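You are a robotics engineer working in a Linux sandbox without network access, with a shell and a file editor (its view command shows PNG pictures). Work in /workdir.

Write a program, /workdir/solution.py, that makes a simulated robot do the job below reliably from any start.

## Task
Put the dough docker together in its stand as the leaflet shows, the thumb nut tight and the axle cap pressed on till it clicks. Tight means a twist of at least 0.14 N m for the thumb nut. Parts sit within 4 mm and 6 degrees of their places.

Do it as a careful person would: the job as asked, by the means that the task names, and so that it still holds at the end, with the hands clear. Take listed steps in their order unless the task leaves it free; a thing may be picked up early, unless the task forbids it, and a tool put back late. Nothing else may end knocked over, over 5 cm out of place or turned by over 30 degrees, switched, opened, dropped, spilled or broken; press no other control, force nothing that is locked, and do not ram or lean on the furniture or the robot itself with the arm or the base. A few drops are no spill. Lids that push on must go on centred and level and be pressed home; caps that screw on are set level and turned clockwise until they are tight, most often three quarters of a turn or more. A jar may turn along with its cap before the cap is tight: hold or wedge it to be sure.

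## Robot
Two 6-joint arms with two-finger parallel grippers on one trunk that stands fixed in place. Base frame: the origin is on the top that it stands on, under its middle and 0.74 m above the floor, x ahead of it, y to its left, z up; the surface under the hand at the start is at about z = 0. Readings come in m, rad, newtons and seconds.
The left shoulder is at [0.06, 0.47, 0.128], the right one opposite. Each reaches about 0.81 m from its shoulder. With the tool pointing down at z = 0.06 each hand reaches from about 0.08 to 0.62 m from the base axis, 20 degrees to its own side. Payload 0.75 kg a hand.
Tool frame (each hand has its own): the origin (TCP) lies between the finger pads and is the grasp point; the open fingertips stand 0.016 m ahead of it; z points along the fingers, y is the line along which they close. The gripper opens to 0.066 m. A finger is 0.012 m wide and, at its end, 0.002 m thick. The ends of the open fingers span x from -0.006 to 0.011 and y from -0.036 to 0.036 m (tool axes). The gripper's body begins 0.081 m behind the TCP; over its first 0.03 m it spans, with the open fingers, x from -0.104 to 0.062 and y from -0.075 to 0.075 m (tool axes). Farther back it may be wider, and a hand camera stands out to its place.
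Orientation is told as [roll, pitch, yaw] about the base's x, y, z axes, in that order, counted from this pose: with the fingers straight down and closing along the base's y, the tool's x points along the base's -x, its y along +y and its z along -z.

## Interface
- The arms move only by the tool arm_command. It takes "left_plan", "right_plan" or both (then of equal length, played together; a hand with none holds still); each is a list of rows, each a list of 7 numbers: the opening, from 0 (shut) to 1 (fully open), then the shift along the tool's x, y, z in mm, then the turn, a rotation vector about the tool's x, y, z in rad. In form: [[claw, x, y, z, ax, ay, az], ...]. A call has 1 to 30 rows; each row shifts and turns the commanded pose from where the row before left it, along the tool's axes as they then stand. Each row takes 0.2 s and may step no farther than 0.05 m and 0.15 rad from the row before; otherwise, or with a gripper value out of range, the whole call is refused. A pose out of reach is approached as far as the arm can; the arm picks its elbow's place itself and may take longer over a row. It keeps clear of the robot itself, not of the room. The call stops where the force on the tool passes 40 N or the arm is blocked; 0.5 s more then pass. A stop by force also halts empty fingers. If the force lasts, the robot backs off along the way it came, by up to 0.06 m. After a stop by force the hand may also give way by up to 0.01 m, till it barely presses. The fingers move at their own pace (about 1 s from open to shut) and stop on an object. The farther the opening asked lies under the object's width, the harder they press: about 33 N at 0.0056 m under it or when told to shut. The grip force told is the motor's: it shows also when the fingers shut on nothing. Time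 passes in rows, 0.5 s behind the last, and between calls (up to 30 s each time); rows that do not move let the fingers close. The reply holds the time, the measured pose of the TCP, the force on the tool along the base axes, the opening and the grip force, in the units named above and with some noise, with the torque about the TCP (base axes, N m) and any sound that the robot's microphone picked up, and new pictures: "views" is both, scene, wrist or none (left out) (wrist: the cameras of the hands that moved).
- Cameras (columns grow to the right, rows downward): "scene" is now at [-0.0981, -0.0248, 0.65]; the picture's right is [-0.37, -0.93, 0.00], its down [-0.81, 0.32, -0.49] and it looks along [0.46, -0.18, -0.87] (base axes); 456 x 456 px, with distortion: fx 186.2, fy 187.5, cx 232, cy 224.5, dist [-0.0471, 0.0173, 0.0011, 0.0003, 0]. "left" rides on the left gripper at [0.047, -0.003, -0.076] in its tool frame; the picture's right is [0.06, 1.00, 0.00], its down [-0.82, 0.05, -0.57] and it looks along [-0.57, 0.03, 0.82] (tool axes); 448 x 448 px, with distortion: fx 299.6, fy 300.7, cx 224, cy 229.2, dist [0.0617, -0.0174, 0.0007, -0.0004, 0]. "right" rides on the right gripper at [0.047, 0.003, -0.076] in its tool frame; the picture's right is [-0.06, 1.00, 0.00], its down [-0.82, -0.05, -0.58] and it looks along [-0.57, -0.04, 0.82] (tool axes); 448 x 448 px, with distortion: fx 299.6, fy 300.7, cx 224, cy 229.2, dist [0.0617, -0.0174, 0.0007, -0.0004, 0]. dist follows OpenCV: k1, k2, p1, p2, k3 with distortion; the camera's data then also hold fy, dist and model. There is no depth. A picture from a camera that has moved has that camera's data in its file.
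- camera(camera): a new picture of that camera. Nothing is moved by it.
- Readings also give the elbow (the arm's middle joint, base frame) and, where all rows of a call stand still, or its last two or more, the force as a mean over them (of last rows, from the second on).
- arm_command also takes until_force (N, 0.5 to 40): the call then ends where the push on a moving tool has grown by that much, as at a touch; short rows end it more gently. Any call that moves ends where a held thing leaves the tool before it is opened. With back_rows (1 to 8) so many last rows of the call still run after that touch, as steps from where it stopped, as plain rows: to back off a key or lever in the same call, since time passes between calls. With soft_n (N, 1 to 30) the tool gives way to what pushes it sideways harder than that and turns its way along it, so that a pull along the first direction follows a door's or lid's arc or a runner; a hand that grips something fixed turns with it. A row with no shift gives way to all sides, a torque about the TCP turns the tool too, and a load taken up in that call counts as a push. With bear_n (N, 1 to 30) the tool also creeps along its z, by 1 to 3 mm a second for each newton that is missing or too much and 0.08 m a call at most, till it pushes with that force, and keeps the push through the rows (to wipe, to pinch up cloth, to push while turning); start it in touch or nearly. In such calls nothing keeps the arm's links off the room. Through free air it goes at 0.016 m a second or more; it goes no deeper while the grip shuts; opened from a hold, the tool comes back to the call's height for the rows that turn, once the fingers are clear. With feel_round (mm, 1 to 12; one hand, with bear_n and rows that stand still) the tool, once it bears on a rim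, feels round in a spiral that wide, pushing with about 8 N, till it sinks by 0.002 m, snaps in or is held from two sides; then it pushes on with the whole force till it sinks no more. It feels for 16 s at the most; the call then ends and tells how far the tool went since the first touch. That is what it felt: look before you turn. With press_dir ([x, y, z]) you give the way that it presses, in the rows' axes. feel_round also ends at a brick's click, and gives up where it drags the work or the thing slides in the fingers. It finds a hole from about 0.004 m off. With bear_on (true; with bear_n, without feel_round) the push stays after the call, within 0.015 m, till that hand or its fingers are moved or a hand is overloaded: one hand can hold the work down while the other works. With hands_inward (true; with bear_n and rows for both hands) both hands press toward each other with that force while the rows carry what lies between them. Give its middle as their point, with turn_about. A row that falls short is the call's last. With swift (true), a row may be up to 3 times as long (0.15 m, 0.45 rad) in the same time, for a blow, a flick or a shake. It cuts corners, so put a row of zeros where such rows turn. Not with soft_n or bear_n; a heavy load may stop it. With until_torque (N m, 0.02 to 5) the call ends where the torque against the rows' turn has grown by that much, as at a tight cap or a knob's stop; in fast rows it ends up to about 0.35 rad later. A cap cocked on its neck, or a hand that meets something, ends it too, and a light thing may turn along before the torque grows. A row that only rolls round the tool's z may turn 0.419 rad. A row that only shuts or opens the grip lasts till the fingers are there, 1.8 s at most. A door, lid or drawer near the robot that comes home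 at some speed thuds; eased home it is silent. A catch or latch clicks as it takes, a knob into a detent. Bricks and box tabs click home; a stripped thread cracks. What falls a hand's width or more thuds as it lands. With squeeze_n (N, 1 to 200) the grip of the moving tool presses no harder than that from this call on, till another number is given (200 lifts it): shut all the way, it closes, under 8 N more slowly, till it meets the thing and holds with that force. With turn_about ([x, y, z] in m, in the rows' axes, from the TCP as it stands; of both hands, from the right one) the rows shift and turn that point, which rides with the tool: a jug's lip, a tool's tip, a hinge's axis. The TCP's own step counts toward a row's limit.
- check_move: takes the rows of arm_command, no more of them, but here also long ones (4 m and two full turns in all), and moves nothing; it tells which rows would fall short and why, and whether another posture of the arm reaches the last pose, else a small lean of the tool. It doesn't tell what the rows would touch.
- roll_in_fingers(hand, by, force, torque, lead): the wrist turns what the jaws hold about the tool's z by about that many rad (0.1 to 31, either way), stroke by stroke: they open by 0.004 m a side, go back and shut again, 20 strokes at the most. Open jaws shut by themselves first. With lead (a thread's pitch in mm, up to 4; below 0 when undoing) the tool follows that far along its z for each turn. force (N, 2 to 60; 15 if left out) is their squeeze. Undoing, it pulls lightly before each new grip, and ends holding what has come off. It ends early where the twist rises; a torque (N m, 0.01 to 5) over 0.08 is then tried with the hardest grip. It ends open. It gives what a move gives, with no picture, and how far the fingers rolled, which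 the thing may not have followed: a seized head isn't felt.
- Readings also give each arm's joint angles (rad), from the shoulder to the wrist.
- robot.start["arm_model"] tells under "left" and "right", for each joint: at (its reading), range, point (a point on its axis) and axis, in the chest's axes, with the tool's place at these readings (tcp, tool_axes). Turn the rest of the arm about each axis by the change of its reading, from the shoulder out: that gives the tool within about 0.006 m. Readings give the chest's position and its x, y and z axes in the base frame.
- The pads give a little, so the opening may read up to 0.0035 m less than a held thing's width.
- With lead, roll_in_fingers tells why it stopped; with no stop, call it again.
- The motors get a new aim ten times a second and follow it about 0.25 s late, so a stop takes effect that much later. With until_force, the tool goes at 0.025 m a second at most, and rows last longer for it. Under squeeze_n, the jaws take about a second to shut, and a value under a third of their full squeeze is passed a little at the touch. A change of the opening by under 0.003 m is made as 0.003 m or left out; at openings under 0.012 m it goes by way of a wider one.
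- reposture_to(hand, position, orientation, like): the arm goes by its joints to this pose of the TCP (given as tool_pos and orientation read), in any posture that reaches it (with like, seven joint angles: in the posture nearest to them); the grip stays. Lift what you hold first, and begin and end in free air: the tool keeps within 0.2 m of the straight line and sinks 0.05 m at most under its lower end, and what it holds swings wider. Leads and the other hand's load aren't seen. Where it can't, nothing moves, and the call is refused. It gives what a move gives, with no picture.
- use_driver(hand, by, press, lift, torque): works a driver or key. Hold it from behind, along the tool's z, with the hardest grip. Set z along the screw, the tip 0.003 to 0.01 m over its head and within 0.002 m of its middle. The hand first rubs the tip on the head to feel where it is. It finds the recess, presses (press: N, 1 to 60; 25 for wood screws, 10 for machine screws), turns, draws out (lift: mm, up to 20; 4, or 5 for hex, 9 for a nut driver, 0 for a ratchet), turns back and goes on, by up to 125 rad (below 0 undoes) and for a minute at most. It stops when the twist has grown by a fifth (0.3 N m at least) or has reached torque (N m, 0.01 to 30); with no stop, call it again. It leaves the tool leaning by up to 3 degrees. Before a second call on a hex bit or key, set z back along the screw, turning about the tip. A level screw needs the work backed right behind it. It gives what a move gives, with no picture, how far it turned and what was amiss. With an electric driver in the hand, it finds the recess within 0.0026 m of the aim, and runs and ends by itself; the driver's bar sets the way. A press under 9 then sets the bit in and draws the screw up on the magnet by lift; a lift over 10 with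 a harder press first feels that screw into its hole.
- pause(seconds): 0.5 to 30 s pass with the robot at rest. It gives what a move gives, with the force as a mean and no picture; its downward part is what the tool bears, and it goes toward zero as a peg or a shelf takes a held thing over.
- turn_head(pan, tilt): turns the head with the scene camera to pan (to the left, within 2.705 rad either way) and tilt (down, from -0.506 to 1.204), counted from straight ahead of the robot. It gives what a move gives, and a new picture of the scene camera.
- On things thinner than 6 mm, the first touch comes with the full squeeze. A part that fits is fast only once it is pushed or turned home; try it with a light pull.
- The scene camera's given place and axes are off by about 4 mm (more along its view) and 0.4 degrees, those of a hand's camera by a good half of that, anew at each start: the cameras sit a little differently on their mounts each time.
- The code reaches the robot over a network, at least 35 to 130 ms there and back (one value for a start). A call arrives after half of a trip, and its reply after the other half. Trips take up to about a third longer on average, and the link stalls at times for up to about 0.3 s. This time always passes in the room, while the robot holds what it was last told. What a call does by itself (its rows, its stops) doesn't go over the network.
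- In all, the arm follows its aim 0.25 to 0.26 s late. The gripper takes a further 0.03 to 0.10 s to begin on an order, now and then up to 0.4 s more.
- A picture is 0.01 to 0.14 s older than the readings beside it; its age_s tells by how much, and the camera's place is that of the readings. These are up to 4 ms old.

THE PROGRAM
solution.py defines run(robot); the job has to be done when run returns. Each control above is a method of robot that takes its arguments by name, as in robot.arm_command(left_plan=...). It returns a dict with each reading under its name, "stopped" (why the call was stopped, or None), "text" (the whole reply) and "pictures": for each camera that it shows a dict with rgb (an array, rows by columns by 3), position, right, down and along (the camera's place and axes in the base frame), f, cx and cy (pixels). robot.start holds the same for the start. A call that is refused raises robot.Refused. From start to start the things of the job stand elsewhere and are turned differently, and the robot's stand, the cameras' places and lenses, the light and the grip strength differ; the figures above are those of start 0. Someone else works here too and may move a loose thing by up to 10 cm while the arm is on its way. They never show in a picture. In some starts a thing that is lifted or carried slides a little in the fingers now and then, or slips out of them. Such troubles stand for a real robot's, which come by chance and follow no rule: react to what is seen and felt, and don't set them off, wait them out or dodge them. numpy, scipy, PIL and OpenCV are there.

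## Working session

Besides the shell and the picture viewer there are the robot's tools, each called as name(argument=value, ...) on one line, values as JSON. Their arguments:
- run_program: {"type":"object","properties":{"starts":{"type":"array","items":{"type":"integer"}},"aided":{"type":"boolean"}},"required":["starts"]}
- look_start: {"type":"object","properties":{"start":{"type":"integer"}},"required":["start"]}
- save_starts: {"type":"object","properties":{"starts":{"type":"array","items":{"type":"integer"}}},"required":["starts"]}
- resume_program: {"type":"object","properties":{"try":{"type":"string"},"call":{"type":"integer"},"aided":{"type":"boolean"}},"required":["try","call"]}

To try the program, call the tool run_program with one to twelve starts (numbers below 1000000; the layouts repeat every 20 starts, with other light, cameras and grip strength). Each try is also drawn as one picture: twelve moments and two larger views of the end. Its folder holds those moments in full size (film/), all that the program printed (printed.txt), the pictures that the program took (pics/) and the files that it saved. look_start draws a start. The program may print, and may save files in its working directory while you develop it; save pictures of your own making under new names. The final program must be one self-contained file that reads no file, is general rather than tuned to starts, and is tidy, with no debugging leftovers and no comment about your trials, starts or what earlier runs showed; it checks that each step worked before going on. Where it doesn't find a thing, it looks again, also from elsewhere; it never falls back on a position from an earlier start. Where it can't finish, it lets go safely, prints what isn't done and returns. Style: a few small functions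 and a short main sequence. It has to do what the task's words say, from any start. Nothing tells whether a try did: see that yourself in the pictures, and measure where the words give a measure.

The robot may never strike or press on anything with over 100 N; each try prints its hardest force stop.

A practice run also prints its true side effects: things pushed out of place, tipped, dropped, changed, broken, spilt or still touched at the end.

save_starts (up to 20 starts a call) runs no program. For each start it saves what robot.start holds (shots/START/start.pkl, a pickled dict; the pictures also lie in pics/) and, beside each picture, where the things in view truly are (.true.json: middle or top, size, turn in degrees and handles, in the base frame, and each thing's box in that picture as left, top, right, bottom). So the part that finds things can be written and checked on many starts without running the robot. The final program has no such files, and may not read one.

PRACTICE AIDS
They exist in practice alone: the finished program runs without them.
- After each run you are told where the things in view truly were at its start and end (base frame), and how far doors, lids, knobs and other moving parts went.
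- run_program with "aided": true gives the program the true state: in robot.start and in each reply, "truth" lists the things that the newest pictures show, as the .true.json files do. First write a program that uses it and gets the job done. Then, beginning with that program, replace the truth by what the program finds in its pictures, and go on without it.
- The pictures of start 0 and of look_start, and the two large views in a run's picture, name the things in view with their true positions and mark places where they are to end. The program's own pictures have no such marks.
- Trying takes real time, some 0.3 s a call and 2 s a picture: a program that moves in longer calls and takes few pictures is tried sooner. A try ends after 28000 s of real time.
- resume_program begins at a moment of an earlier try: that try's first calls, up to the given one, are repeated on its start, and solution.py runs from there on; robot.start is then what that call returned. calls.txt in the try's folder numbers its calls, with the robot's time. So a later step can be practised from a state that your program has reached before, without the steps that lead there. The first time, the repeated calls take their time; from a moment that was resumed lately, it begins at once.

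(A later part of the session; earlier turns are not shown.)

```bash
cd /workdir; cat src/g_*.py src/h_*.py
```

```text
# ---------------------------------------------------------------- the work place

ORDER = ['disc'] + ['wheel', 'spacer'] * 4 + ['wheel', 'disc', 'nut', 'cap']
SPARE_PEG = 0.0675 * X  # from a disc's peg
# Survey views: the point looked at on the board (y toward the arm's side), the hand's height, lean, spin and sway.
SURVEY = [(-0.04, 0.22, 0.21, 0.2, 0.0, 0.0), (-0.04, 0.22, 0.17, 0.0, 1.3, 0.25), (-0.04, 0.22, 0.16, 0.45, 2.6, -0.2),
          (-0.04, 0.22, 0.19, -0.1, -1.3, -0.2), (-0.04, 0.22, 0.16, 0.5, -2.6, 0.2), (0.03, 0.22, 0.16, -0.2, 0.3, 0.0),
          (-0.06, 0.1, 0.22, 0.4, -2.7, 0.0), (-0.05, -0.08, 0.21, 0.3, 0.0, 0.0), (0.04, 0.0, 0.19, 0.25, 1.0, 0.0),
          (-0.07, 0.0, 0.2, 0.4, 2.7, 0.0)]
# Lean, spin and sway of the hand for looking at one point from several sides.
SIDES = [(0.3, 0.0, -0.4), (0.3, 0.0, 0.4), (0.0, 0.0, 0.0), (0.5, 0.0, 0.0), (0.3, 2.6, 0.0), (-0.2, 0.0, 0.35),
         (-0.2, 0.0, -0.35), (0.6, -2.6, 0.3), (0.6, 0.0, 0.5), (-0.4, 0.0, 0.0)]


class Bench:
    """The two arms and what is known of the things in front of them."""

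    def __init__(self, robot):
        self.robot = robot
        self.arms = self.left, self.right = Arm(robot, 'left'), Arm(robot, 'right')
        self.board = self.stand = self.frame = None
        self.loose = []  # kind and pose of each part that lies about
        self.pegs, self.snags = [], []  # places of the board's pegs, and where the fingers have met something
        self.stack = []  # the kinds that are on the axle
        self.last_seen = None  # where a part that is missed was last
        self.lifted_from = None  # the tool's pose where it took the frame
        self.clicks = 0  # how many had been heard before the newest part came to the axle
        self.round = 0  # counts the failures, so that each new attempt differs

    def other(self, arm):
        return self.right if arm is self.left else self.left

    def by_reach(self, place):
        return sorted(self.arms, key=lambda arm: bool(arm.load) + norm(place - arm.shoulder))

    def on_axle(self, place):
        local = self.frame.inverse() @ place if self.frame else -Z
        return norm(local[:2]) < 0.02 and COLLAR_TOP < local[2] < TIP + 0.025

    def cap_clicked(self):
        return sum(arm.clicks for arm in self.arms) > self.clicks

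    def forget(self, pose):
        self.loose, self.last_seen = [part for part in self.loose if part[1] is not pose], pose.p

    def parts(self, without=None):
        """Balls that fill the frame and the parts."""
        found = [np.zeros((0, 4))] + [part_balls(kind, pose) for kind, pose in self.loose if pose is not without]
        if self.frame and without is not self.frame:
            found.append(frame_balls(self.frame))
            found += [part_balls(kind, self.frame @ Pose(stack_top(self.stack[:i + 1]) * Z)) for i, kind in enumerate(self.stack)]
        return np.vstack(found)

    def obstacles(self, arm, without=None):
        found = [pole_balls(), self.parts(without)] + [balls(peg, 0.004) for peg in self.pegs + self.snags]
        if self.other(arm).load:
            found.append(arm_balls(self.other(arm)))
        if self.board:
            found.append(leaflet_balls(self.board))
        if self.stand:
            found.append(stand_balls(self.stand))
        return np.vstack(found)

    def routes(self, arm, end):
        """Lists of postures to pass on the way to another: none, then higher ones, then random ones."""
        yield []
        ends = [(arm.pose(q), q) for q in (arm.q, end)]
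        for height in (0.1, 0.16, 0.22, 0.27, 0.31):
            stops = [arm.joints(pose + (height - pose.p[2]) * Z, q) for pose, q in ends if pose.p[2] < height]
            stops = [q for q in stops if q is not None]
            yield stops
            for share in (0.25, 0.6) * (height > 0.2):
                yield [q + share * (arm.rest() - q) * [0, 1, 1, 0, 0, 0] for q in stops or (arm.q, end)]
        chance = np.random.default_rng(self.round)
        for _ in range(300):
            yield [np.clip(q + chance.normal(size=6) * 0.3 - 0.2 * np.eye(6)[1], JOINT_LOW, JOINT_HIGH) for q in (arm.q, end)]

    def go(self, arm, end):
        """Takes an arm through free air to a posture, on a way that keeps clear."""
        things = np.vstack([self.obstacles(arm), arm_balls(self.other(arm))])

        def room(q):
            return clearance(arm, q, things, arm.gap, bool(arm.load))

        ends = [(arm.pose(q).p, room(q) - 0.003) for q in (arm.q, end)]
        for stops in self.routes(arm, end):
            legs = list(zip([arm.q] + stops, stops + [end]))
            if all(room(q) > min(0.022, *(own + 0.2 * max(norm(arm.pose(q).p - place) - 0.02, 0) for place, own in ends))
                   for a, b in legs for q in arm.arc(a, b, 0.5)):
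                return arm.follow([q for a, b in legs for q in arm.arc(a, b) + [b]][:-1])
        raise Failed(f'there is no free way for the {arm.name} arm')

    def park(self, arm):
        if norm(arm.q - arm.rest()) > 0.1:
            self.go(arm, arm.rest())

    def travel(self, arm, goal):
        """Takes a hand to a pose; the other makes way unless it holds something."""
        end = arm.joints(goal)
        if end is None:
            raise Failed(f'the {arm.name} arm cannot reach that far')
        if not self.other(arm).load:
            self.park(self.other(arm))
        self.go(arm, end)

    def look_at(self, arm, target, height, lean, spin, sway):
        """A picture of a point, or None if the hand cannot get there."""
        R = arm.downward(target, lean, spin, sway)
        sight, lens = R @ [-0.3, 0, 0.95], R @ arm.mount.p
        goal = Pose(target - lens + sight * (height - target[2] + lens[2]) / sight[2], R)
        q = arm.joints(goal)
        if q is None or clearance(arm, q, self.obstacles(arm)) < 0.022:
            return None
        self.travel(arm, goal)
        return arm.look()

    def look_round(self, arm, target, height, count=3, first=0):
        """Pictures of a point from several sides."""
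        if arm.claw < 1:
            arm.grip(FULL_GAP)
        views, sides = [], np.roll(SIDES, -first, 0)
        for more, side in product((0, 0.06, 0.12), sides):
            view = len(views) < count and self.look_at(arm, target, height + more, *side)
            views += [view] * bool(view)
        return views

    def find_board(self):
        for pan, tilt in ((-0.1, 1.1), (0.3, 0.9), (-0.5, 0.9), (0.0, 0.7)):
            self.board = board_in(View(self.robot.turn_head(pan=pan, tilt=tilt)['pictures']['scene']))
            if self.board:
                return
        raise Failed('the board is not to be seen')

    def survey(self):
        """Calibrates the arms and finds the rings, the stand and the frame."""
        for arm in self.arms:
            self.park(arm)
        self.find_board()
        survey, views = Survey(self.arms), []
        for arm in self.arms:
            known = False
            for x, y, height, lean, spin, sway in np.roll(SURVEY, self.round, 0):
                target = self.board @ [x, y * arm.side, 0.02]
                view = self.look_at(arm, target, height + 0.01 * self.round, lean, -spin * arm.side, -sway * arm.side)
                if view and not known:
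                    known = find_camera(arm, view)
                    view = View(view.picture, arm)
                if view and known:
                    views.append(view)
                    survey.add(view, self.board)
            if sum(view.arm is arm for view, _, _ in survey.sights) < 6:
                raise Failed(f'the {arm.name} hand does not see the rings')
        survey.adjust(30)
        print('survey %.2f' % survey.spread, len(survey.kinds), len(survey.sights))  # dbg
        if survey.spread > 0.3:
            raise Failed('the pictures do not agree')
        for view in views:
            view.camera = view.arm.pose(view.q) @ view.arm.mount
        self.loose = [(kind, with_pins(views, Pose(mark)) if kind == 'wheel' else Pose(mark))
                      for i, (kind, mark) in enumerate(zip(survey.kinds, survey.marks))
                      if sum(i in marks for _, marks, _ in survey.sights) > 1]
        self.pegs = [np.r_[(pose.p + self.board.R @ shift)[:2], BOARD_TOP + 0.011]
                     for kind, pose in self.loose for shift in [0 * X] + [SPARE_PEG] * (kind == 'disc')]
        views = [view for view in views if norm((view.camera.p - self.board.p)[:2]) < 0.22]
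        self.stand, self.frame = stand_in(views, self.board), frame_in(views, self.board)

    def sweep(self, start, height):
        """Pictures of the board and the table round it, from a place outward, each with the point looked at."""
        targets = [self.board @ [x, y, 0] for x in (-0.2, -0.02, 0.16) for y in np.linspace(-0.36, 0.36, 5)]
        for target in [np.r_[start[:2], BOARD_TOP]] + sorted(targets, key=lambda target: norm(target - start)):
            for view in self.look_round(self.by_reach(target)[0], target, height, 1, 2 + self.round):
                yield view, target

    def find(self, name, finder, start, middle=0 * Z):
        """The pose of the stand or the frame, looked for anew."""
        for view, _ in self.sweep(start, 0.27):
            rough = finder([view], self.board)
            pose = rough and finder(self.look_round(view.arm, rough @ middle, 0.25, 4, self.round), self.board)
            print(' find', name, rough and desc(rough), pose and desc(pose))  # dbg
            if pose:
                return pose
        raise Failed(f'the {name} is not to be seen')

    def locate(self, kind, near):
        """Looks closely at a place and notes the part that lies there, if any."""
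        views = self.look_round(self.by_reach(near)[0], near, 0.13, first=self.round)
        if len(views) < 2:
            return None
        pose, share = part_in(views, kind, near)
        gaps = [norm(centre_of(kind, pose) - centre_of(*part)) for part in self.loose]
        print(' locate', kind, (near * 1000).round(), desc(pose), 'share %.2f colour %.2f' % (share, coloured(views, kind, pose)), len(views))  # dbg
        if share < 0.45 or coloured(views, kind, pose) < 0.5 or min(gaps, default=1) < 0.008 or self.on_axle(pose.p):
            return None
        self.loose.append((kind, pose))
        return pose

    def search(self, kind):
        """Looks for a part that is not yet known."""
        tried = []
        for view, target in self.sweep(self.board @ [0.12, -0.22, 0] if self.last_seen is None else self.last_seen, 0.2):
            things = self.parts()
            for spot in spots(view, kind, BOARD_TOP + HEIGHT[kind], target, 0.16)[:4]:
                aside = norm(np.cross(things[:, :3] - spot, unit(view.camera.p - spot))) - things[:, 3]
                clear = np.all(aside > 0.004 + 0.014 * (kind == 'wheel')) and not behind_leaflet(self.board, spot)
                if clear and all(norm(spot - other) > 0.02 for other in tried):
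                    tried.append(spot)
                    if self.locate(kind, spot):
                        return
        raise Failed(f'a {kind} is not to be seen')

    def find_parts(self):
        for kind in ORDER[len(self.stack):]:
            while sum(other == kind for other, _ in self.loose) < ORDER[len(self.stack):].count(kind):
                self.search(kind)


# ---------------------------------------------------------------- seating the frame

def frame_grip(bench, arm):
    """The tool's pose on the handle that leaves most room on the whole way into the stand."""
    things, seat, options = bench.obstacles(arm, bench.frame), bench.stand @ SEAT, []
    for face, roll, lean, flip, distance in product((1, -1), (0.0, 0.17), (0.0, 0.15, 0.3, 0.45), (1, -1), (0.09, 0.105)):
        R = turn((roll - np.pi / 2) * face * Y) @ turn(lean * X) @ turn(np.pi * Y) @ turn(flip * np.pi / 2 * Z)
        grip = Pose(on_handle(distance), R) @ Pose([-0.003, 0, -0.008 - 0.014 * roll])
        poses = [frame @ grip for frame in (bench.frame + 0.13 * Z, seat + 0.06 * Z, seat)] + [seat @ grip @ Pose(-0.03 * Z)]
        q = arm.joints(bench.frame @ grip)
        path = None if q is None else arm.chain(q, poses, 0.04)
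        room = min(clearance(arm, q, things, 0.036) for q in [q] + path) if path else 0
        if room > 0.002:
            options.append((min(room, 0.027) - 0.01 * roll - 0.003 * lean - 0.05 * distance, grip))
    return max(options, key=lambda option: option[0], default=(0, None))[1]


def take_frame(bench):
    """Takes the frame by its handle and lifts it. Gives the arm that holds it."""
    for arm in bench.by_reach(bench.frame @ HANDLE_MIDDLE):
        grip = frame_grip(bench, arm)
        if grip:
            break
    else:
        raise Failed('there is no room to take the frame')
    goal = bench.frame @ grip
    arm.grip(0.037)
    bench.travel(arm, goal @ Pose(-0.07 * Z))
    view = arm.look()
    seen, share, _ = fit([view], upright_frame, bench.frame, [0.001, 0.002, 0.002, 0.01, 0.002, 0.002])
    along = seen @ between(on_handle(HANDLE_START + 0.005), on_handle(HANDLE_END - 0.005), 12)
    red = np.sum(likeness('cap', view.colour(along)) * view.shows(along)) / max(view.shows(along).sum(), 4)
    print('grip', arm.name, desc(grip), 'frame', desc(bench.frame), desc(seen), 'share %.2f red %.2f' % (share, red))  # dbg
    if share < 0.35 or red < 0.6 or norm(seen @ grip.p - goal.p) > 0.004:
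        raise Failed('the frame is not where it was')
    arm.ease(goal @ Pose(-0.012 * Z), 0 * Z, 0.01 * goal.R[:, 2])
    arm.creep(goal, 0 * Z, arm.way)
    arm.grip(0)
    if abs(arm.gap - 2 * HANDLE_RADIUS + 0.001) > 0.003:
        raise Failed('the fingers have missed the handle')
    arm.load = 'frame', arm.pose().inverse() @ bench.frame
    bench.last_seen, bench.lifted_from, bench.frame = goal.p, arm.pose(), None
    arm.move(arm.pose() + 0.03 * Z, 0.01)
    arm.move(arm.pose() + min(0.1, 0.16 - arm.pose().p[2]) * Z)
    return arm


def side_views(bench, arm):
    """Pictures of the stand from two or three sides."""
    target = bench.stand @ SEAT @ [0, -0.04, 0.06]
    views = [bench.look_at(arm, target, 0.25, lean, 0, sway) for lean, sway in ((0.45, -0.4), (0.4, 0.0), (0.3, 0.4))]
    views = [view for view in views if view]
    return views if len(views) > 1 else bench.look_round(arm, target, 0.27)


def watch_stand(bench, arm):
    """Measures the stand again, or finds it anew if it has been moved. Gives the pictures."""
    for _ in range(2):
        views = side_views(bench, arm)
        stand, share, _ = fit(views, stand_shape, bench.stand, [0.004, 0.004, 0.0005, 0, 0, 0.04], (6, 4, 3, 2, 1.5))
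        print('stand', desc(bench.stand), desc(stand), 'share %.2f' % share, len(views))  # dbg
        bench.stand = stand if share > 0.5 else bench.find('stand', stand_in, bench.stand.p)
        if share > 0.5:
            if bench.other(arm).load:
                bench.park(arm)
            return views
    raise Failed('the stand is not to be seen')


def upright_frame_in(views, guess):
    """The frame near a pose, or None."""
    pose, share, _ = refit(views, upright_frame, guess, [0.002] * 3 + [0.02] * 3, tries=20)
    print(' frame', desc(guess.inverse() @ pose), 'share %.2f' % share)  # dbg
    if share < 0.6:
        pose, share, _ = refit(views, upright_frame, guess, [0.006] * 3 + [0.1] * 3, (12, 8, 5, 3, 2, 1.5), 60)
        print(' frame', desc(guess.inverse() @ pose), 'share %.2f' % share)  # dbg
    return pose if share > 0.55 else None


def lower_frame(bench, arm):
    """Brings the held frame over the stand, has the other hand look at both, and sets it in."""
    for _ in range(4):
        watch_stand(bench, bench.other(arm))
        seat = bench.stand @ SEAT
        arm.move((seat + 0.06 * Z) @ arm.load[1].inverse())
        arm.move((seat + 0.028 * Z) @ arm.load[1].inverse(), 0.008)
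        bench.frame = arm.pose() @ arm.load[1]
        frame = upright_frame_in(watch_stand(bench, bench.other(arm)) + [arm.look()], bench.frame)
        if not frame:
            raise Failed('the frame is not to be seen in the hand')
        seat, held = bench.stand @ SEAT, arm.pose().inverse() @ frame
        arm.load = 'frame', held
        if norm(frame.p - seat.p - 0.028 * Z) < 0.012:
            arm.ease((seat + 0.015 * Z) @ held.inverse(), held.p, -0.008 * Z)
            arm.creep((seat + 0.001 * Z) @ held.inverse(), held.p, arm.way)
            print('at', desc(seat.inverse() @ arm.pose() @ held))  # dbg
            if norm(arm.pose() @ held.p - seat.p) < 0.006:
                bench.frame = seat
                arm.release()
                return arm.move(arm.pose() @ Pose(-0.03 * Z), 0.01)
        arm.move(arm.pose() + 0.04 * Z, 0.01)
    raise Failed('the frame does not go into the stand')


def is_seated(bench, arm):
    """Looks whether the frame is in the stand, and notes how it is there."""
    views = watch_stand(bench, arm)
    bench.frame = upright_frame_in(views, bench.stand @ SEAT)
    if not bench.frame:
        return False
    off = (bench.stand @ SEAT).inverse() @ bench.frame
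    print('seated', desc(off))  # dbg
    return norm(off.p) < 0.004 and abs(off.R[2, 1]) < 0.03 and norm(turn_of(off.R)) < 0.11


def seat_frame(bench):
    bench.stand = bench.stand or bench.find('stand', stand_in, bench.board.p)
    if bench.round and is_seated(bench, bench.left):
        return
    start = bench.board.p if bench.last_seen is None else bench.last_seen
    bench.frame = bench.frame or bench.find('frame', frame_in, start, HANDLE_MIDDLE / 2 + 0.04 * Z)
    arm = take_frame(bench)
    lower_frame(bench, arm)
    if not is_seated(bench, bench.other(arm)):
        raise Failed('the frame does not sit in the stand')
```

```bash
cd /workdir; cat src/i_*.py src/j_*.py src/k_*.py
```

```text
# ---------------------------------------------------------------- taking parts and setting them down

HOLD = {'disc': (0.003, 0, 0.01), 'spacer': (0.003, 0, 0.01), 'wheel': (0.0015, 0, 0.007), 'nut': (0.002, 0, 0.0125), 'cap': (0.003, 0, 0.013)}
RING_LEAN = 0.48  # the hand's camera then looks straight down through the hole
GOOD_LEANS = (0.0, 0.25, RING_LEAN, 0.8)  # a part that is held so can be brought onto the axle


def leaning(yaw, lean=0.0):
    """Axes of a tool that points down and toward a heading, its camera uppermost."""
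    return turn(yaw * Z) @ turn((np.pi - lean) * Y) @ turn(np.pi * Z)


def fingertips(gap):
    return np.array([[x, side * (gap / 2 + 0.002), z] for x, z in ((-0.002, 0.0168), (0.009, 0.0174)) for side in (1, -1)])


def above_ground(bench, points):
    return np.min(points[:, 2] - BOARD_TOP * on_board(bench.board, points, 0.005))


def strain(q):
    """How awkward a posture is: near the joints' ends, stretched or with a straight wrist."""
    margins = np.r_[q - JOINT_LOW, JOINT_HIGH - q + [0, 0, 0.25, 0, 0, 0], q[2] - 0.4, abs(q[4]) - 0.2]
    return np.sum(np.clip(0.5 - margins, 0, None) ** 2) + 0.02 * q[3] ** 2


def best_way(bench, arm, options, gap, without=None):
    """Of some lists of poses, each with a cost, the one that the arm goes through best (or None) with its whole cost."""
    things, best = bench.obstacles(arm, without), (np.inf, None)
    for cost, poses in sorted(options, key=lambda option: option[0]):
        q = arm.joints(poses[0]) if cost < best[0] else None
        path = None if q is None else arm.chain(q, poses[1:], 0.03)
        if path is not None and np.all(([q] + path < JOINT_HIGH - 0.04) & ([q] + path > JOINT_LOW + 0.04)):
            room = min(clearance(arm, q, things, gap) for q in [q] + path)
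            cost += max(strain(q) for q in [q] + path) + 0.02 * norm(q - arm.q) + 30 * max(0.025 - room, 0) + 200 * max(0.008 - room, 0)
            best = (cost, poses) if room > 0.002 and cost < best[0] else best
    return best


def opening(kind):
    return 0.065 if kind == 'wheel' else 2 * RADIUS[kind] + 0.012


def grasps(bench, kind, pose):
    """The ways to come down on a part and take it by its rim, each with a cost."""
    centre, hold = centre_of(kind, pose), np.array(HOLD[kind])
    pegged = pose.R[2, 2] > 0.99 and centre[2] - HEIGHT[kind] / 2 > BOARD_TOP + 0.005
    axes = pose.R if kind == 'wheel' else swing(Z, pose.R[:, 2]) @ turn(heading(pose.R[:, 2]) * Z)
    yaws = np.arange(0, 2 * np.pi - 0.01, np.pi / (5 if kind == 'wheel' else 10))
    for yaw, lean in product(yaws, GOOD_LEANS + tuple(np.arange(0.95, 6.1, 0.15))):
        tool = Pose(centre, axes @ leaning(yaw, lean)) @ Pose(-hold)
        tool = tool + max(0.0015 - above_ground(bench, tool @ fingertips(opening(kind))), 0) * Z
        if tool.R[2, 2] < -0.6 and abs(tool.R[2, 1]) < 0.3 and (tool.inverse() @ centre)[2] < 0.0155:
            cost = 0.8 * abs(lean - RING_LEAN * pegged) if lean in GOOD_LEANS else 2 + abs(wrap(lean))
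            yield cost + 2 * abs(tool.R[2, 1]), [tool + 0.05 * Z, tool]


def best_grasp(bench, kind, pose):
    """The cost, the arm and the way of the best grasp of a part."""
    options = list(grasps(bench, kind, pose))
    if kind == 'cap':  # it is about as tall as wide, so that at need it can be taken askew
        options += [(cost + 6, poses) for cost, poses in grasps(bench, kind, Pose(centre_of(kind, pose) + HEIGHT[kind] / 2 * Z))]
    ways = [(arm, *best_way(bench, arm, options, opening(kind), pose)) for arm in bench.arms]
    return min(((cost + 5 * norm(pose.p - arm.shoulder), arm, way) for arm, cost, way in ways), key=lambda option: option[0])


def measure_load(arm, views):
    """Finds how the part lies in the fingers."""
    kind, held = arm.load
    views, shape = [view.in_hand() for view in views], {'cap': solid(kind), 'nut': close_nut}.get(kind) or close_ring(kind)
    near = fit(views, shape, held, [0.001, 0.001, 0.0005, 0.015, 0.015, 0], (4, 2, 1.5, 1))
    far = refit(views, shape, held, [0.002, 0.002, 0.0015, 0.08, 0.08, 0], (8, 4, 2, 1.5, 1), 20)
    arm.load = kind, (far if far[1] > near[1] + 0.15 else near)[0]
    print('  load', desc(held.inverse() @ arm.load[1]), 'share %.2f %.2f' % (near[1], far[1]))  # dbg


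def pick(bench, kind, pose):
    """Takes a part that lies about. Gives the arm that holds it."""
    (_, arm, way), gap = best_grasp(bench, kind, pose), opening(kind)
    if not way:
        bench.forget(pose)
        bench.snags = []
        raise Failed(f'there is no room to take the {kind}')
    arm.grip(gap)
    bench.travel(arm, way[0])
    view = arm.look()
    bench.forget(pose)
    seen, share, _ = fit([view], solid(kind), pose, [0.001, 0.001, 0.0005, 0, 0, 0])
    print(' pick', kind, arm.name, 'lean %.2f' % np.arccos(-way[1].R[:, 2] @ pose.R[:, 2] * .9999), 'seen %.2f colour %.2f' % (share, coloured([view], kind, seen)), ((seen.p - pose.p) * 1000).round(1))  # dbg
    if share + 0.3 * coloured([view], kind, seen) < 0.55 or norm(seen.p - pose.p) > 0.003:
        raise Failed(f'the {kind} is not where it was')
    goal = way[1] + (seen.p - pose.p) * [1, 1, 0]
    hold = goal.inverse() @ centre_of(kind, seen)
    arm.ease(goal + 0.012 * Z, hold, -0.008 * Z)
    arm.creep(goal, hold, arm.way)
    if arm.pose().p[2] > goal.p[2] + 0.0015:
        arm.creep(goal, hold, arm.way)
    print('  off', ((arm.pose() @ hold - goal @ hold) * 1000).round(1))  # dbg
    if arm.pose().p[2] < goal.p[2] + 0.004:
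        arm.grip(0)
    if not 1.6 * RADIUS[kind] < arm.gap < gap - 0.009:
        bench.snags += list(arm.pose() @ fingertips(arm.gap)) * (arm.gap > gap - 0.009)
        raise Failed(f'the fingers have missed the {kind}')
    held = arm.pose().inverse() @ seen
    arm.load = kind, held + -centre_of(kind, held)[1] * Y
    arm.move(arm.pose() + 0.012 * Z, 0.004)
    arm.move(arm.pose() + 0.04 * Z)
    return arm


def free_spots(bench, things):
    """A few places on the board with room round them."""
    def room(spot):
        return np.min(norm((things[:, :3] - spot)[:, :2]) - things[:, 3] + np.maximum(things[:, 2] - 0.06, 0) / 2)

    found = []
    for spot in sorted(bench.board @ (grid(1, 0.2, 0.08 * X, 0.24 * Y) + 0.04 * X), key=room, reverse=True):
        if not found or room(spot) > 0.04 and min(norm(spot - other) for other in found) > 0.07:
            found.append(spot)
    return found[:5]


def settings(bench, arm, spot):
    """The ways to set the held part down on a spot, on an end or on its side, each with a cost."""
    kind, held = arm.load
    body = held @ np.vstack([rim(PIN_REACH if kind == 'wheel' else RADIUS[kind], z, 24)[:, :3] for z in (0, -HEIGHT[kind])])
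    leans = np.arange(-0.9, 0.7, 0.02)
    tilts = np.arccos(np.clip([leaning(0, lean)[2] @ held.R[:, 2] for lean in leans], -1, 1))
    for rest, yaw in product((0, np.pi / 2, np.pi), np.arange(12) * np.pi / 6):
        miss = np.abs(tilts - rest)
        tool = Pose(spot, leaning(yaw, leans[np.argmin(miss)])) @ Pose(-centre_of(kind, held))
        tool = tool + (0.0008 - above_ground(bench, tool @ np.vstack([body, fingertips(arm.gap)]))) * Z
        if miss.min() < 0.3:
            yield 3 * miss.min() + np.sin(rest), [tool + 0.04 * Z, tool]


def put_down(bench, arm):
    """Sets the held part on the board so that it can be taken again as well as may be."""
    (kind, held), least, way = arm.load, np.inf, None
    options = [best_way(bench, arm, [option], arm.gap + 0.012)
               for spot in free_spots(bench, bench.obstacles(arm)) for option in settings(bench, arm, spot)]
    for cost, poses in sorted(options, key=lambda option: option[0])[:40]:
        cost += min(best_grasp(bench, kind, poses[1] @ held)[0], 20) if poses else 0
        least, way = (cost, poses) if cost < least else (least, way)
    if not way:
        raise Failed(f'there is no room to set the {kind} down')
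    print(' put down', kind, desc(way[1] @ held))  # dbg
    bench.travel(arm, way[0])
    arm.ease(way[1] + 0.008 * Z, held.p, -0.008 * Z)
    arm.creep(way[1], held.p, arm.way)
    arm.release()
    arm.move(arm.pose() + 0.04 * Z, 0.01)
    bench.last_seen = way[1].p


def fetch(bench, kind):
    """Finds and takes a part, turning it upright on the board first if need be. Gives the arm that holds it."""
    for _ in range(5):
        bench.find_parts()
        poses = [pose for other, pose in bench.loose if other == kind]
        arm = pick(bench, kind, min(poses, key=lambda pose: norm(pose.p - bench.by_reach(pose.p)[0].shoulder)))
        axis = arm.load[1].R[:, 2]
        if -0.1 < np.arctan2(axis[0], -axis[2]) < 0.9 and abs(axis[1]) < 0.15:
            measure_load(arm, [arm.look()])
            return arm
        put_down(bench, arm)
    raise Failed(f'the {kind} cannot be turned upright')


# ---------------------------------------------------------------- putting parts on the axle

PITCH, THREAD_LENGTH, CAP_DEPTH = 0.00125, 0.008, 0.010
TIGHT, FIRM = 0.3, 0.24  # twists as read, with about 0.06 N m of the wrist's friction in them
FINGERTIPS = np.array([0.0034, 0, 0.017])


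def place_of(kinds):
    """The height on the axle at which the top of the last of some parts belongs."""
    return TIP + HEIGHT['cap'] - CAP_DEPTH if kinds[-1] == 'cap' else stack_top(kinds)


def note_tip(bench, tip):
    """Notes how the frame leans in its stand."""
    seat = bench.stand @ SEAT
    bench.frame = Pose(tip, swing(Z, unit(tip - seat.p)) @ seat.R) @ Pose(-TIP * Z)


def sight_axle(bench, arm, station, hider, new=None):
    """Finds the axle in two pictures, taken from both sides of a pose on the frame past a point of the tool.

    A new part may be on it. Gives the pictures.
    """
    tops = [(bench.stack[-1], place_of(bench.stack))] if bench.stack else []
    if new:
        tops += [(new, place_of(bench.stack + [new]) + more) for more in (0, THREAD_LENGTH / 2, THREAD_LENGTH)[:3 if new == 'nut' else 1]]
    for attempt in range(3):
        tool = bench.frame @ station + 0.003 * attempt * Z
        sight, across = tool.R @ (hider - arm.mount.p), tool.R @ [1, (0, 0.2, -0.2)[attempt], 0]
        shadow, aside = sight * [1, 1, 0] * 0.025 / -sight[2], (0.042 + 0.007 * attempt) * unit(across * [1, 1, 0])
        if norm(arm.pose().p - tool.p) > 0.06 or norm(turn_of(arm.pose().R.T @ tool.R)) > 0.3 or attempt:
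            bench.travel(arm, tool + (0.018 * Z - aside - shadow))
        views = []
        for side in (-1, 1):
            arm.move(tool + (side * aside - shadow), 0.015)
            views.append(arm.look())
        tip, clear = tip_in(views, bench.stand @ SEAT, tops)
        if 'cap' in (new, *bench.stack):
            capped = tip_in(views, bench.stand @ SEAT, [('cap', place_of(ORDER))], False)
            tip, clear = capped if coloured(views, 'cap', Pose(capped[0] + 0.007 * Z)) > 0.5 else (tip, clear)
        print('  tip', ((tip - bench.stand @ SEAT @ (TIP * Z)) * 1000).round(1), round(clear, 2))  # dbg
        if clear > (0.36 if norm(bench.frame @ (TIP * Z) - tip) < 0.002 else 0.47):
            note_tip(bench, tip)
            return views
        if attempt == 1:
            bench.go(arm, arm.rest())
            watch_stand(bench, bench.other(arm))
            bench.frame = bench.stand @ SEAT
    raise Failed('the axle is not to be seen')


def thread(bench, arm, depth):
    """Brings the hole of the held part onto the axle and slides it down by some depth."""
    def at(height):
        return Pose((TIP + HEIGHT[kind] + height) * Z, spin) @ arm.load[1].inverse()

    kind, options = arm.load[0], []
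    for yaw in np.arange(10) * np.pi / 5:
        spin = turn(yaw * Z)
        options.append((0, [bench.frame @ at(0.02), bench.frame @ at(-depth)]))
    _, way = best_way(bench, arm, options, arm.gap, bench.frame)
    if not way:
        raise Failed('there is no room to reach the axle')
    spin = (bench.frame.inverse() @ way[0] @ arm.load[1]).R
    for _ in range(5):
        measure_load(arm, sight_axle(bench, arm, at(0.012), arm.load[1].p))
        mouth = arm.load[1] @ (-HEIGHT[kind] * Z)
        arm.ease(bench.frame @ at(0.002), mouth, -0.008 * Z)
        before = bench.frame.inverse() @ arm.pose() @ mouth - TIP * Z  # dbg
        arm.creep(bench.frame @ at(-0.009), mouth, arm.way)
        inside = TIP - (bench.frame.inverse() @ arm.pose() @ mouth)[2]
        print('  before', (before * 1000).round(1), 'inside %.1f' % (inside * 1000))  # dbg
        if inside > 0.0045:
            arm.load = None
            if depth > 0.01:
                arm.move(arm.pose() + (inside - depth) * bench.frame.R[:, 2], 0.006)
            return mouth
        arm.move(arm.pose() + 0.014 * Z, 0.005)
    raise Failed(f'the {kind} does not go onto the axle')


def rise(bench, arm):
    """Opens the fingers and takes them up past the axle's tip."""
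    arm.release()
    arm.move(arm.pose() + max(TIP + 0.04 - (bench.frame.inverse() @ arm.pose()).p[2], 0.02) * bench.frame.R[:, 2], 0.012)


def over_axle(bench, arm, height, lean, gap):
    """The best pose for a tool at some height over the axle's tip."""
    tip = bench.frame @ (TIP * Z)
    _, way = best_way(bench, arm, [(0, [Pose(tip + height * Z, leaning(yaw, lean))]) for yaw in np.arange(20) * np.pi / 10], gap)
    if not way:
        raise Failed('there is no room over the axle')
    return way[0]


def height_off(bench, arm, kind):
    """How far a new part on the axle is above its place, or None if it is not to be seen there."""
    arm.grip(0.05)
    views = sight_axle(bench, arm, bench.frame.inverse() @ over_axle(bench, arm, 0.045, RING_LEAN, 0.05), 0.01 * Z, kind)
    top = place_of(bench.stack + [kind])
    fits = [fit(views, on_top(kind), bench.frame @ Pose((top + more) * Z), [0.001, 0.001, 0.002, 0, 0, 0], (3, 2, 1.5))
            for more in (0, 0.004, 0.008)[:3 if kind in ('nut', 'cap') else 1]]
    pose, share, _ = max(fits, key=lambda result: result[1])
    off = bench.frame.inverse() @ pose.p - top * Z
    under = coloured(views, bench.stack[-1], bench.frame @ Pose(stack_top(bench.stack) * Z)) if bench.stack else 0
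    print('  on axle', kind, (off * 1000).round(1), 'share %.2f colour %.2f under %.2f' % (share, coloured(views, kind, pose), under))  # dbg
    if kind == 'wheel':
        return 0 if coloured(views, kind, pose) > 0.5 > under else None
    return off[2] if share + 0.5 * coloured(views, kind, pose) > 0.7 else None


def nut_grip(bench, arm, height):
    """The tool's pose on the nut, with the fingers closing along the line on which the frame can rock."""
    grip = bench.frame @ Pose((place_of(ORDER[:-1]) + height + 0.0075) * Z)
    return min((grip @ Pose(R=leaning(yaw)) for yaw in (np.pi / 2, -np.pi / 2)), key=lambda goal: abs(arm.inverse(goal)[5] + 1.2))


def grip_nut(arm, goal):
    for _ in range(3):
        if norm(arm.pose().p - goal.p) > 0.0018:
            arm.move(goal, 0.004)
    if arm.pose().p[2] < goal.p[2] + 0.004:
        arm.grip(0)
    if abs(arm.gap - 2 * RADIUS['nut'] + 0.0015) > 0.003:
        raise Failed('the fingers have missed the nut')


def take_nut(bench, arm, height):
    """Takes the nut where it is on the axle and sets the frame upright by it."""
    goal = nut_grip(bench, arm, height)
    arm.grip(FULL_GAP)
    bench.travel(arm, goal + 0.045 * Z)
    arm.move(goal + 0.006 * Z, 0.006)
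    grip_nut(arm, goal)
    seat = bench.stand @ SEAT
    note_tip(bench, seat @ (seat.inverse() @ bench.frame @ (TIP * Z) * [0, 1, 1]))
    for _ in range(2):
        arm.move(nut_grip(bench, arm, height), 0.003)


def tighten(arm):
    """Turns the held nut on in small steps till it is tight, or firm when the fingers begin to slip. Tells if it is."""
    def twist():
        return -arm.pose().R[:, 2] @ arm.send([np.zeros(6)])[arm.name + '_ft_torque']

    most = 0
    for _ in range(30):
        arm.send([[0, 0, 0, 0, 0, 0.02]])
        now = twist()
        now = np.mean([twist() for _ in range(3)]) if now > 0.18 else now
        most = max(most, now)
        print('   step q6 %.3f T %.3f' % (arm.q[5], now), arm.gap)  # dbg
        if most > TIGHT or most > max(FIRM, now + 0.04):
            break
    return most > FIRM


def screw_nut(bench, arm, height):
    """Turns the nut down in half turns, then tight."""
    take_nut(bench, arm, height)
    snug = height < 0.001
    for _ in range(24):
        start = arm.q[5]
        if snug and tighten(arm):
            return
        step = [0, 0, 0.05 * PITCH * 1000 / (2 * np.pi), 0, 0, 0.05]
        snug = bool(arm.send([step] * int(min(2.9 - arm.q[5], np.pi) / 0.05), until_torque=0.1)['stopped'])
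        height = max(height - (arm.q[5] - start) * PITCH / (2 * np.pi), 0)
        print('  stroke %.2f..%.2f' % (start, arm.q[5]), desc((bench.stand @ SEAT).inverse() @ arm.pose())[:20], 'height %.1f' % (height * 1000), arm.gap)  # dbg
        if arm.gap < 0.024:
            raise Failed('the nut has slipped from the fingers')
        goal = nut_grip(bench, arm, height)
        arm.grip(0.056)
        arm.follow(arm.arc(arm.q, np.r_[arm.q[:5], arm.inverse(goal)[5] - arm.error[5]], 2))
        grip_nut(arm, goal)
    raise Failed('the nut does not get tight')


def press_home(bench, arm, point, forces):
    """Presses down the axle with a point of the tool, harder each time, till there is a click."""
    for force in forces:
        if not bench.cap_clicked():
            arm.press(point, -force * bench.frame.R[:, 2])


def press_cap(bench, arm, height):
    """Presses the cap, which stands on the axle, with the tips of the shut fingers."""
    arm.grip(0)
    top = over_axle(bench, arm, HEIGHT['cap'] - CAP_DEPTH + height + 0.03, 0.0, 0.0) + -0.03 * Z
    goal = top @ Pose(-FINGERTIPS)
    bench.travel(arm, goal + 0.03 * Z)
    arm.ease(goal + 0.005 * Z, FINGERTIPS, -0.008 * Z)
    arm.creep(goal + -0.001 * Z, FINGERTIPS, arm.way)
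    press_home(bench, arm, FINGERTIPS, (6, 13, 20))
    arm.move(arm.pose() + 0.025 * Z, 0.01)


def put_on(bench, kind):
    """Fetches a part and lets it down the axle. Gives the arm that did so."""
    arm, room = fetch(bench, kind), TIP - stack_top(bench.stack)
    depth = {'nut': room - THREAD_LENGTH, 'cap': CAP_DEPTH}.get(kind) or min(0.055 + HEIGHT[kind], room - 0.005)
    bench.clicks = sum(arm.clicks for arm in bench.arms)
    mouth = thread(bench, arm, depth)
    if kind == 'cap':
        press_home(bench, arm, mouth, (5, 8, 11))
    rise(bench, arm)
    return arm


def add_part(bench, kind):
    """Puts the next part on the axle. After a mishap it first looks whether the part is there already."""
    arm = bench.by_reach(bench.frame.p)[0]
    off = height_off(bench, arm, kind) if bench.round else None
    if off is None:
        arm = put_on(bench, kind)
        off = height_off(bench, arm, kind)
    if off is not None and kind == 'nut':
        screw_nut(bench, arm, off)
        rise(bench, arm)
        off = height_off(bench, arm, kind)
    if off is not None and kind == 'cap' and not bench.cap_clicked():
        press_cap(bench, arm, off)
        off = height_off(bench, arm, kind)
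    if off is None or abs(off) > 0.003:
        raise Failed(f'the {kind} is not in its place')
    bench.stack.append(kind)


def set_upright(bench):
    """Straightens the frame if it leans in its stand."""
    arm, seat = bench.by_reach(bench.frame.p)[0], bench.stand @ SEAT
    for attempt in range(4):
        if attempt or bench.round:
            arm.grip(0.05)
            sight_axle(bench, arm, bench.frame.inverse() @ over_axle(bench, arm, 0.045, RING_LEAN, 0.05), 0.01 * Z)
        if norm(bench.frame @ (TIP * Z) - seat @ (TIP * Z)) < 0.003:
            return
        take_nut(bench, arm, 0)
        rise(bench, arm)
    raise Failed('the frame leans in its stand')


# ---------------------------------------------------------------- the job

def free_hand(bench, arm):
    """Sets down what a hand holds and lifts it clear."""
    if arm.load and arm.load[0] == 'frame':
        bench.park(bench.other(arm))
        arm.move(arm.pose() + 0.04 * Z, 0.01)
        arm.move(bench.lifted_from + 0.1 * Z)
        arm.move(bench.lifted_from + 0.002 * Z, 0.01)
        bench.frame = None
    elif arm.load and arm.gap > 0.01:
        arm.move(arm.pose() + 0.02 * Z, 0.01)
        return put_down(bench, arm)
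    elif bench.on_axle(arm.pose().p):
        return rise(bench, arm)
    if arm.claw == 0 or arm.pose().p[2] < 0.1:
        bench.last_seen = arm.pose().p
        arm.release()
        arm.move(arm.pose() + 0.04 * Z, 0.01)


def let_go(bench):
    for arm in bench.arms:
        try:
            free_hand(bench, arm)
        except Exception as mishap:
            print(f'Trouble in freeing the {arm.name} hand: {mishap}')


def persist(bench, step, *arguments):
    """Tries a step till it has worked."""
    for bench.round in range(7):
        try:
            return step(bench, *arguments)
        except Exception as mishap:
            print(f'Trouble: {mishap}')
            if not isinstance(mishap, Failed): print('CRASH', traceback.format_exc()[-700:])  # dbg
            let_go(bench)
    raise Failed


def run(robot):
    bench = Bench(robot)
    steps = [('surveying the board', Bench.survey), ('finding the parts', Bench.find_parts), ('seating the frame', seat_frame)]
    steps += [(f'putting on part {i + 1} ({kind})', add_part, kind) for i, kind in enumerate(ORDER)]
    steps += [('setting the frame upright', set_upright)]
    try:
        while steps:
            persist(bench, *steps[0][1:])
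            steps.pop(0)
    except Failed:
        print('Not done: ' + ', '.join(step[0] for step in steps))
    for arm in bench.arms:
        try:
            persist(bench, Bench.park, arm)
        except Failed:
            print(f'Not done: taking the {arm.name} arm away')
```

```bash
cd /workdir; cat dev/full.py dev/log.py dev/mk.sh dev/final.sh dev/sum.sh dev/trace.py dev/data.py; ls dev runs | tr '\n' ' '; nproc
```

```text
_persist = persist
def persist(bench, step, *arguments):
    if FAULTS['on'] and step in (seat_frame, add_part) and FAULTS['rng'].random() < (FAULTS['frame'] if step is seat_frame else FAULTS['part']):
        FAULTS['count'] = int(FAULTS['rng'].choice([2, 3, 3, 4]))
    r = _persist(bench, step, *arguments)
    FAULTS['count'] = 0
    if step is not Bench.park: bench.robot.mark({'add_part': 'ring%d' % len(bench.stack), 'seat_frame': 'frame'}.get(step.__name__, step.__name__), bench)
    if step is Bench.find_parts: FAULTS['on'] = FAULTS['use'] and all(p.R[2, 2] > .99 for k, p in bench.loose if k == 'cap')
    return r
FAULTS = dict(use=True, on=False, count=0, frame=.4, part=.2)
_send = Arm.send
def send(self, rows, **options):
    if FAULTS['count'] and self.load and len(rows) >= 5 and not options:
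        FAULTS['count'] -= 1
        if not FAULTS['count']:
            _send(self, rows[:max(1, int(len(rows) * FAULTS['rng'].uniform(.2, 1)))])
            print('FORCED DROP', self.load[0], desc(self.pose()))
            self.claw = min(1, (self.gap + .008) / FULL_GAP); _send(self, [np.zeros(6)] * 3)
            self.claw, self.load = 0, None; _send(self, [np.zeros(6)] * 2)
            raise Failed('forced drop')
    return _send(self, rows, **options)
Arm.send = send
def breakaway(bench):
    arm = bench.by_reach(bench.frame.p)[0]; take_nut(bench, arm, 0); out = []
    for _ in range(14):
        arm.send([[0, 0, 0, 0, 0, -0.02]])
        out.append('%.2f:%.2f' % (arm.q[5], np.mean([-arm.pose().R[:, 2] @ arm.send([np.zeros(6)])[arm.name + '_ft_torque'] for _ in range(3)])))
    print('BREAKAWAY', ' '.join(out)); rise(bench, arm)
def run(robot):
    FAULTS['rng'] = np.random.default_rng(int(abs(sum(robot.start['left_tool_pos']) + 3 * sum(robot.start['right_tool_pos']) + 7 * sum(robot.start['left_ft_force'])) * 1e4))
    robot, bench = begin(robot)
    try:
        steps = [(Bench.survey,), (Bench.find_parts,), (seat_frame,)] + [(add_part, k) for k in ORDER] + [(set_upright,)]
        if STATE: steps = steps[(3 + len(bench.stack) if bench.frame and bench.frame.R[2, 2] > .9 else 1):]
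        try:
            for s in steps: persist(bench, *s)
            print('ALL DONE')
            if BREAK: breakaway(bench)
        except Failed:
            print('NOT DONE', s)
        for arm in bench.arms: persist(bench, Bench.park, arm)
    except Exception:
        print(traceback.format_exc()[-900:])
    robot.save()
    print(' ' * 2100 + '.')
BREAK = True

import pickle, traceback, base64, time
np.set_printoptions(precision=4, suppress=True, linewidth=200)
class Spy:
    def __init__(s, robot):
        s._r = robot; s.start = robot.start; s.Refused = robot.Refused; s.log = [('start', {}, robot.start)]; s.marks = {}
    def __getattr__(s, name):
        def f(**k):
            t0 = time.time(); r = getattr(s._r, name)(**k); s.log.append((name, k, r)); r['real'] = (t0, time.time())
            if r.get('stopped'): print('  [%d] stopped:' % (len(s.log) - 1), r['stopped'][:100])
            for l in r['text'].split('\n'):
                if not l.startswith(('left_', 'right_', 'chest', 'head pan', 'time', 'left joints allow', 'right joints allow', 'stops so far')) and l.strip() and l not in (r.get('stopped') or ''):
                    print('  [%d]' % (len(s.log) - 1), l[:150])
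            return r
        return f
    def mark(s, name, bench):
        s.marks[name] = (len(s.log) - 1, pack(bench)); print('mark', name, len(s.log) - 1, 't=%.0f' % s.log[-1][2].get('time', 0))
    def save(s, extra=None): pickle.dump((s.log, (s.marks, extra)), open('log.pkl', 'wb'))
def flat(o):
    if isinstance(o, Pose): return ('Pose', o.p.copy(), o.R.copy())
    if isinstance(o, (list, tuple)): return type(o)(flat(x) for x in o)
    if isinstance(o, dict): return {k: flat(v) for k, v in o.items()}
    return o.copy() if isinstance(o, np.ndarray) else o
def unflat(o):
    if isinstance(o, tuple) and len(o) == 3 and isinstance(o[0], str) and o[0] == 'Pose': return Pose(o[1], o[2])
    if isinstance(o, (list, tuple)): return type(o)(unflat(x) for x in o)
    if isinstance(o, dict): return {k: unflat(v) for k, v in o.items()}
    return o
def pack(bench):
    return flat(({k: v for k, v in vars(bench).items() if k not in ('robot', 'arms', 'left', 'right')},
                 [{k: v for k, v in vars(a).items() if k not in ('robot', 'reply')} for a in bench.arms]))
def unpack(robot, state):
    b, arms = unflat(state); bench = Bench.__new__(Bench); vars(bench).update(b); bench.robot = robot
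    bench.arms = bench.left, bench.right = Arm.__new__(Arm), Arm.__new__(Arm)
    for a, d in zip(bench.arms, arms):
        vars(a).update(d); a.robot = robot; a.reply = robot.start
    return bench
STATE = None
def begin(robot):
    robot = Spy(robot)
    return robot, unpack(robot, pickle.loads(base64.b64decode(STATE))) if STATE else Bench(robot)
def desc(p): return '%s %s' % ((p.p * 1000).round(1), np.degrees(turn_of(p.R)).round(1))
#!/bin/bash
# mk.sh [extra files]: builds solution.py and dev/S.py
cd /workdir; cat src/*.py > dev/S.py; cat src/*.py "$@" > solution.py; python3 -c "import ast;ast.parse(open('solution.py').read())" && wc -l solution.py
#!/bin/bash
cd /workdir; cat src/*.py | grep -v '# dbg$' > solution.py; python3 dev/names.py solution.py; wc -l solution.py
#!/bin/bash
# sum.sh NNN : troubles of a batch
for d in /workdir/runs/$1_start*; do echo "== $(basename $d)"; grep -nE "Trouble|FORCED|CRASH|DONE|BREAK|Not done|put down|heard: [^s]|stopped.*(force|blocked)" $d/printed.txt | cut -c1-${3:-130} | head -${2:-16}; done
# trace.py run name [thr]: where a named thing truly moved
import sys; sys.path.insert(0,'/workdir/dev')
from data import *
log,(marks,_)=load(sys.argv[1]); thr=float(sys.argv[3]) if len(sys.argv)>3 else .0025; last=None
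print({k:v[0] for k,v in marks.items() if k in('frame','ring11','ring12','ring13')})
for i,(n,k,r) in enumerate(log):
    for t in r.get('truth',[]):
        if t['name']==sys.argv[2]:
            c=np.r_[t['centre'],t['foot_top_z']]
            if last is None or np.abs(c-last).max()>thr: print(i,t['centre'],t['foot_top_z'],[v for kk,v in t.items() if kk.startswith('turn')]); last=c
import sys; sys.path.insert(0,'/workdir/dev')
from S import *
import S, pickle, glob
np.set_printoptions(precision=4, suppress=True, linewidth=200)
def load(run):
    log,extra=pickle.load(open(f'/workdir/runs/{run}/log.pkl','rb')); return log,extra
class Fake:
    def __init__(s,log): s.start=log[0][2]
def truth(log,upto=None):
    T={}
    for n,k,r in log[:upto]:
        for t in r.get('truth',[]): T[(t['name'],)+(tuple(t['centre'][:2]) if t['name'] in('spacer','end disc','pin wheel') else ())]=t
    return list(T.values())
def show(v,k=1,gamma=.7):
    im=((np.clip(v.image,0,255)/255)**gamma*255).astype(np.uint8)
    return cv2.resize(im,None,fx=k,fy=k,interpolation=cv2.INTER_CUBIC)
def sheet(ims,path,cols=None):
    cols=cols or max(1,min(len(ims),1900//ims[0].shape[1])); ims=[cv2.resize(np.ascontiguousarray(i),ims[0].shape[1::-1]) for i in ims]
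    ims=ims+[ims[0]*0]*(-len(ims)%cols)
    cv2.imwrite(path,np.vstack([np.hstack(ims[i:i+cols]) for i in range(0,len(ims),cols)])[...,::-1])
def overlay(v,items,size=380,margin=12,centre=None,half=None,label='',gamma=.7,raw=None,dots=True):
    """items: (shape,pose) pairs; crops round them"""
    P=[]
    for shape,pose in items:
        p,t,tint=visible_outline(v,shape,pose)
        if len(p):
            uv=v.project(pose@p); off,pw=v.edges(uv,v.normals(pose@p,t@pose.R.T),tint,1.5); P.append(np.c_[uv,(np.abs(off)<.8)&(pw>2.4)])
    P=np.vstack(P) if P else np.zeros((0,3))
    if centre is None:
        centre=(P[:,:2].min(0)+P[:,:2].max(0))/2 if len(P) else np.array([224,224.])
    if half is None: half=np.ptp(P[:,:2],axis=0).max()/2+margin if len(P) else 224
    k=size/2/half; A=np.array([[-k,0,size/2+k*centre[0]],[0,-k,size/2+k*centre[1]]])
    if not v.arm: A=np.array([[k,0,size/2-k*centre[0]],[0,k,size/2-k*centre[1]]])
    im=cv2.warpAffine(((np.clip(v.raw if hasattr(v,'raw') else v.image,0,255)/255)**gamma*255).astype(np.uint8),A,(size,size),flags=cv2.INTER_CUBIC)
    if dots:
        for u,w,g in P: cv2.circle(im,tuple(int(round(x*8)) for x in A@[u,w,1]),9,(0,255,0) if g else (255,0,255),-1,cv2.LINE_AA,3)
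    cv2.putText(im,str(label),(3,12),0,.42,(255,255,0))
    return im
def views_of(log,arms=None,lo=0,hi=None):
    arms=arms or {h:Arm(Fake(log),h) for h in ('left','right')}
    for i,(n,k,r) in list(enumerate(log))[lo:hi]:
        for h,a in arms.items():
            if h+'_tool_pos' in r: a.read(r)
            if i and h in r.get('pictures',{}):
                v=View(r['pictures'][h],a); v.raw=r['pictures'][h]['rgb']; v.i=i; yield v
def calibrated(run):
    log,_=load(run); cal,marks,kinds,board=pickle.load(open('/workdir/tmp/cal2.pkl','rb'))[run]
    arms={h:Arm(Fake(log),h) for h in ('left','right')}
    for h,a in arms.items(): a.error,a.mount=cal[h]
    return log,list(views_of(log,arms)),marks,kinds,board
KIND={'end disc':'disc','spacer':'spacer','pin wheel':'wheel'}
def true_views(run):
    """views with cameras calibrated against the true ring places"""
    log,V,marks,kinds,board=calibrated(run)
    T=[(KIND[t['name']],np.r_[t['centre'][:2],t['foot_top_z'][1]]) for t in truth(log) if t['name'] in KIND]
    obs=[]
    for v in V:
        for k,m in zip(kinds[:11],marks[:11]):
            if norm(m-v.camera.p)<.4 and v.shows(m[None])[0]:
                p,s,c=fit([v],ring(k),Pose(m),[.005]*3+[0]*3,(3,2,1.5))
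                P=min((t[1] for t in T),key=lambda t:norm(t-m))
                if s>.6 and c>30 and norm(P-m)<.015: obs.append((v,P,v.project(p.p)))
    for a in {v.arm for v in V}:
        O=[o for o in obs if o[0].arm is a]; W=[v for v in V if v.arm is a]
        def res(x):
            cam={v:a.pose(v.q,x*ERROR_SIZE)@a.mount for v in W}
            return np.r_[x,np.concatenate([v.project(P,cam[v])-uv for v,P,uv in O])/.3]
        a.error=least_squares(res,a.error/ERROR_SIZE,loss='soft_l1',f_scale=3).x*ERROR_SIZE
    return log,list(views_of(log,{v.arm.name:v.arm for v in V}))
def fit_dims(items,make,d,free,reaches=(4,3,2,1.5,1.5)):
    """items: (view,pose); make(d)->shape ; d dict"""
    d=dict(d)
    for reach in reaches:
        J=[];E=[];W=[]
        for v,pose in items:
            eye=pose.inverse()@v.camera.p; rows=make(d)(eye)
            if not len(rows): continue
            ok=v.shows(pose@rows[:,:3])&(norm(rows[:,:3]-eye)<.33)
            if not ok.any(): continue
            P=pose@rows[ok,:3]; uv=v.project(P); n=v.normals(P,rows[ok,3:6]@pose.R.T); off,pw=v.edges(uv,n,rows[ok,6:],reach)
            cols=[]
            for k in free:
                r2=make({**d,k:d[k]+1e-6})(eye)
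                cols.append(((v.project(pose@r2[ok,:3])-uv)*n).sum(1)*1e3 if len(r2)==len(rows) else off*0)
            J.append(np.array(cols).T);E.append(off);W.append(np.clip((pw-1.5)/6,0,1))
        J,E,W=np.vstack(J),np.concatenate(E),np.concatenate(W); st=np.zeros(len(free))
        for sc in reach/np.array([1,2,3,3]):
            w=W/(1+((E-J@st)/sc)**2)**2; st=np.linalg.solve(J.T@(J*w[:,None])+np.eye(len(free))*.5,J.T@(w*E))
        for k,s in zip(free,st): d[k]+=s/1000
    print({k:round(float(d[k])*1000,2) for k in free},'good',((np.abs(E-J@st)<.8)&(W>.15)).mean().round(2))
    return d
exec(open('/workdir/dev/log.py').read())
def bench_at(run,mark):
    log,(marks,_)=load(run); n,st=marks[mark]; return log,unpack(Fake(log),st),n
def run_views(run,mark,lo=0,hi=None):
    log,b,n=bench_at(run,mark); return log,b,list(views_of(log,{'left':b.left,'right':b.right},lo,hi))
dev: L.py S.py crop.py data.py e1.py e10.py e11.py e12.py e2.py e3.py e4.py e5.py e6.py e7.py e8.py e9.py final.sh full.py kin.py lib0.py lib1.py log.py mk.sh mont.py names.py state.py sub.py sum.sh trace.py vis.py vis2.py  runs: 002_start1 003_start1 004_start8 005_start1 005_start2 006_start1 006_start3 006_start8 007_start0 008_start1 009_start10 009_start12 009_start13 009_start14 009_start23 009_start28 009_start6 009_start9 010_start1 011_start1 012_start1 013_start1 014_start1 014_start2 015_start1 016_start1 017_start1 018_start20 018_start22 018_start24 018_start25 018_start27 018_start31 019_start22 019_start26 019_start29 019_start34 020_start22 021_start22 022_start22 023_start22 024_start1 024_start10 024_start3 024_start6 024_start8 024_start9 025_start40 025_start43 025_start46 025_start49 025_start50 025_start52 025_start54 025_start56 026_start61 026_start62 026_start63 026_start64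 026_start65 026_start66 026_start67 026_start68 026_start69 026_start70 026_start71 026_start73 2
```

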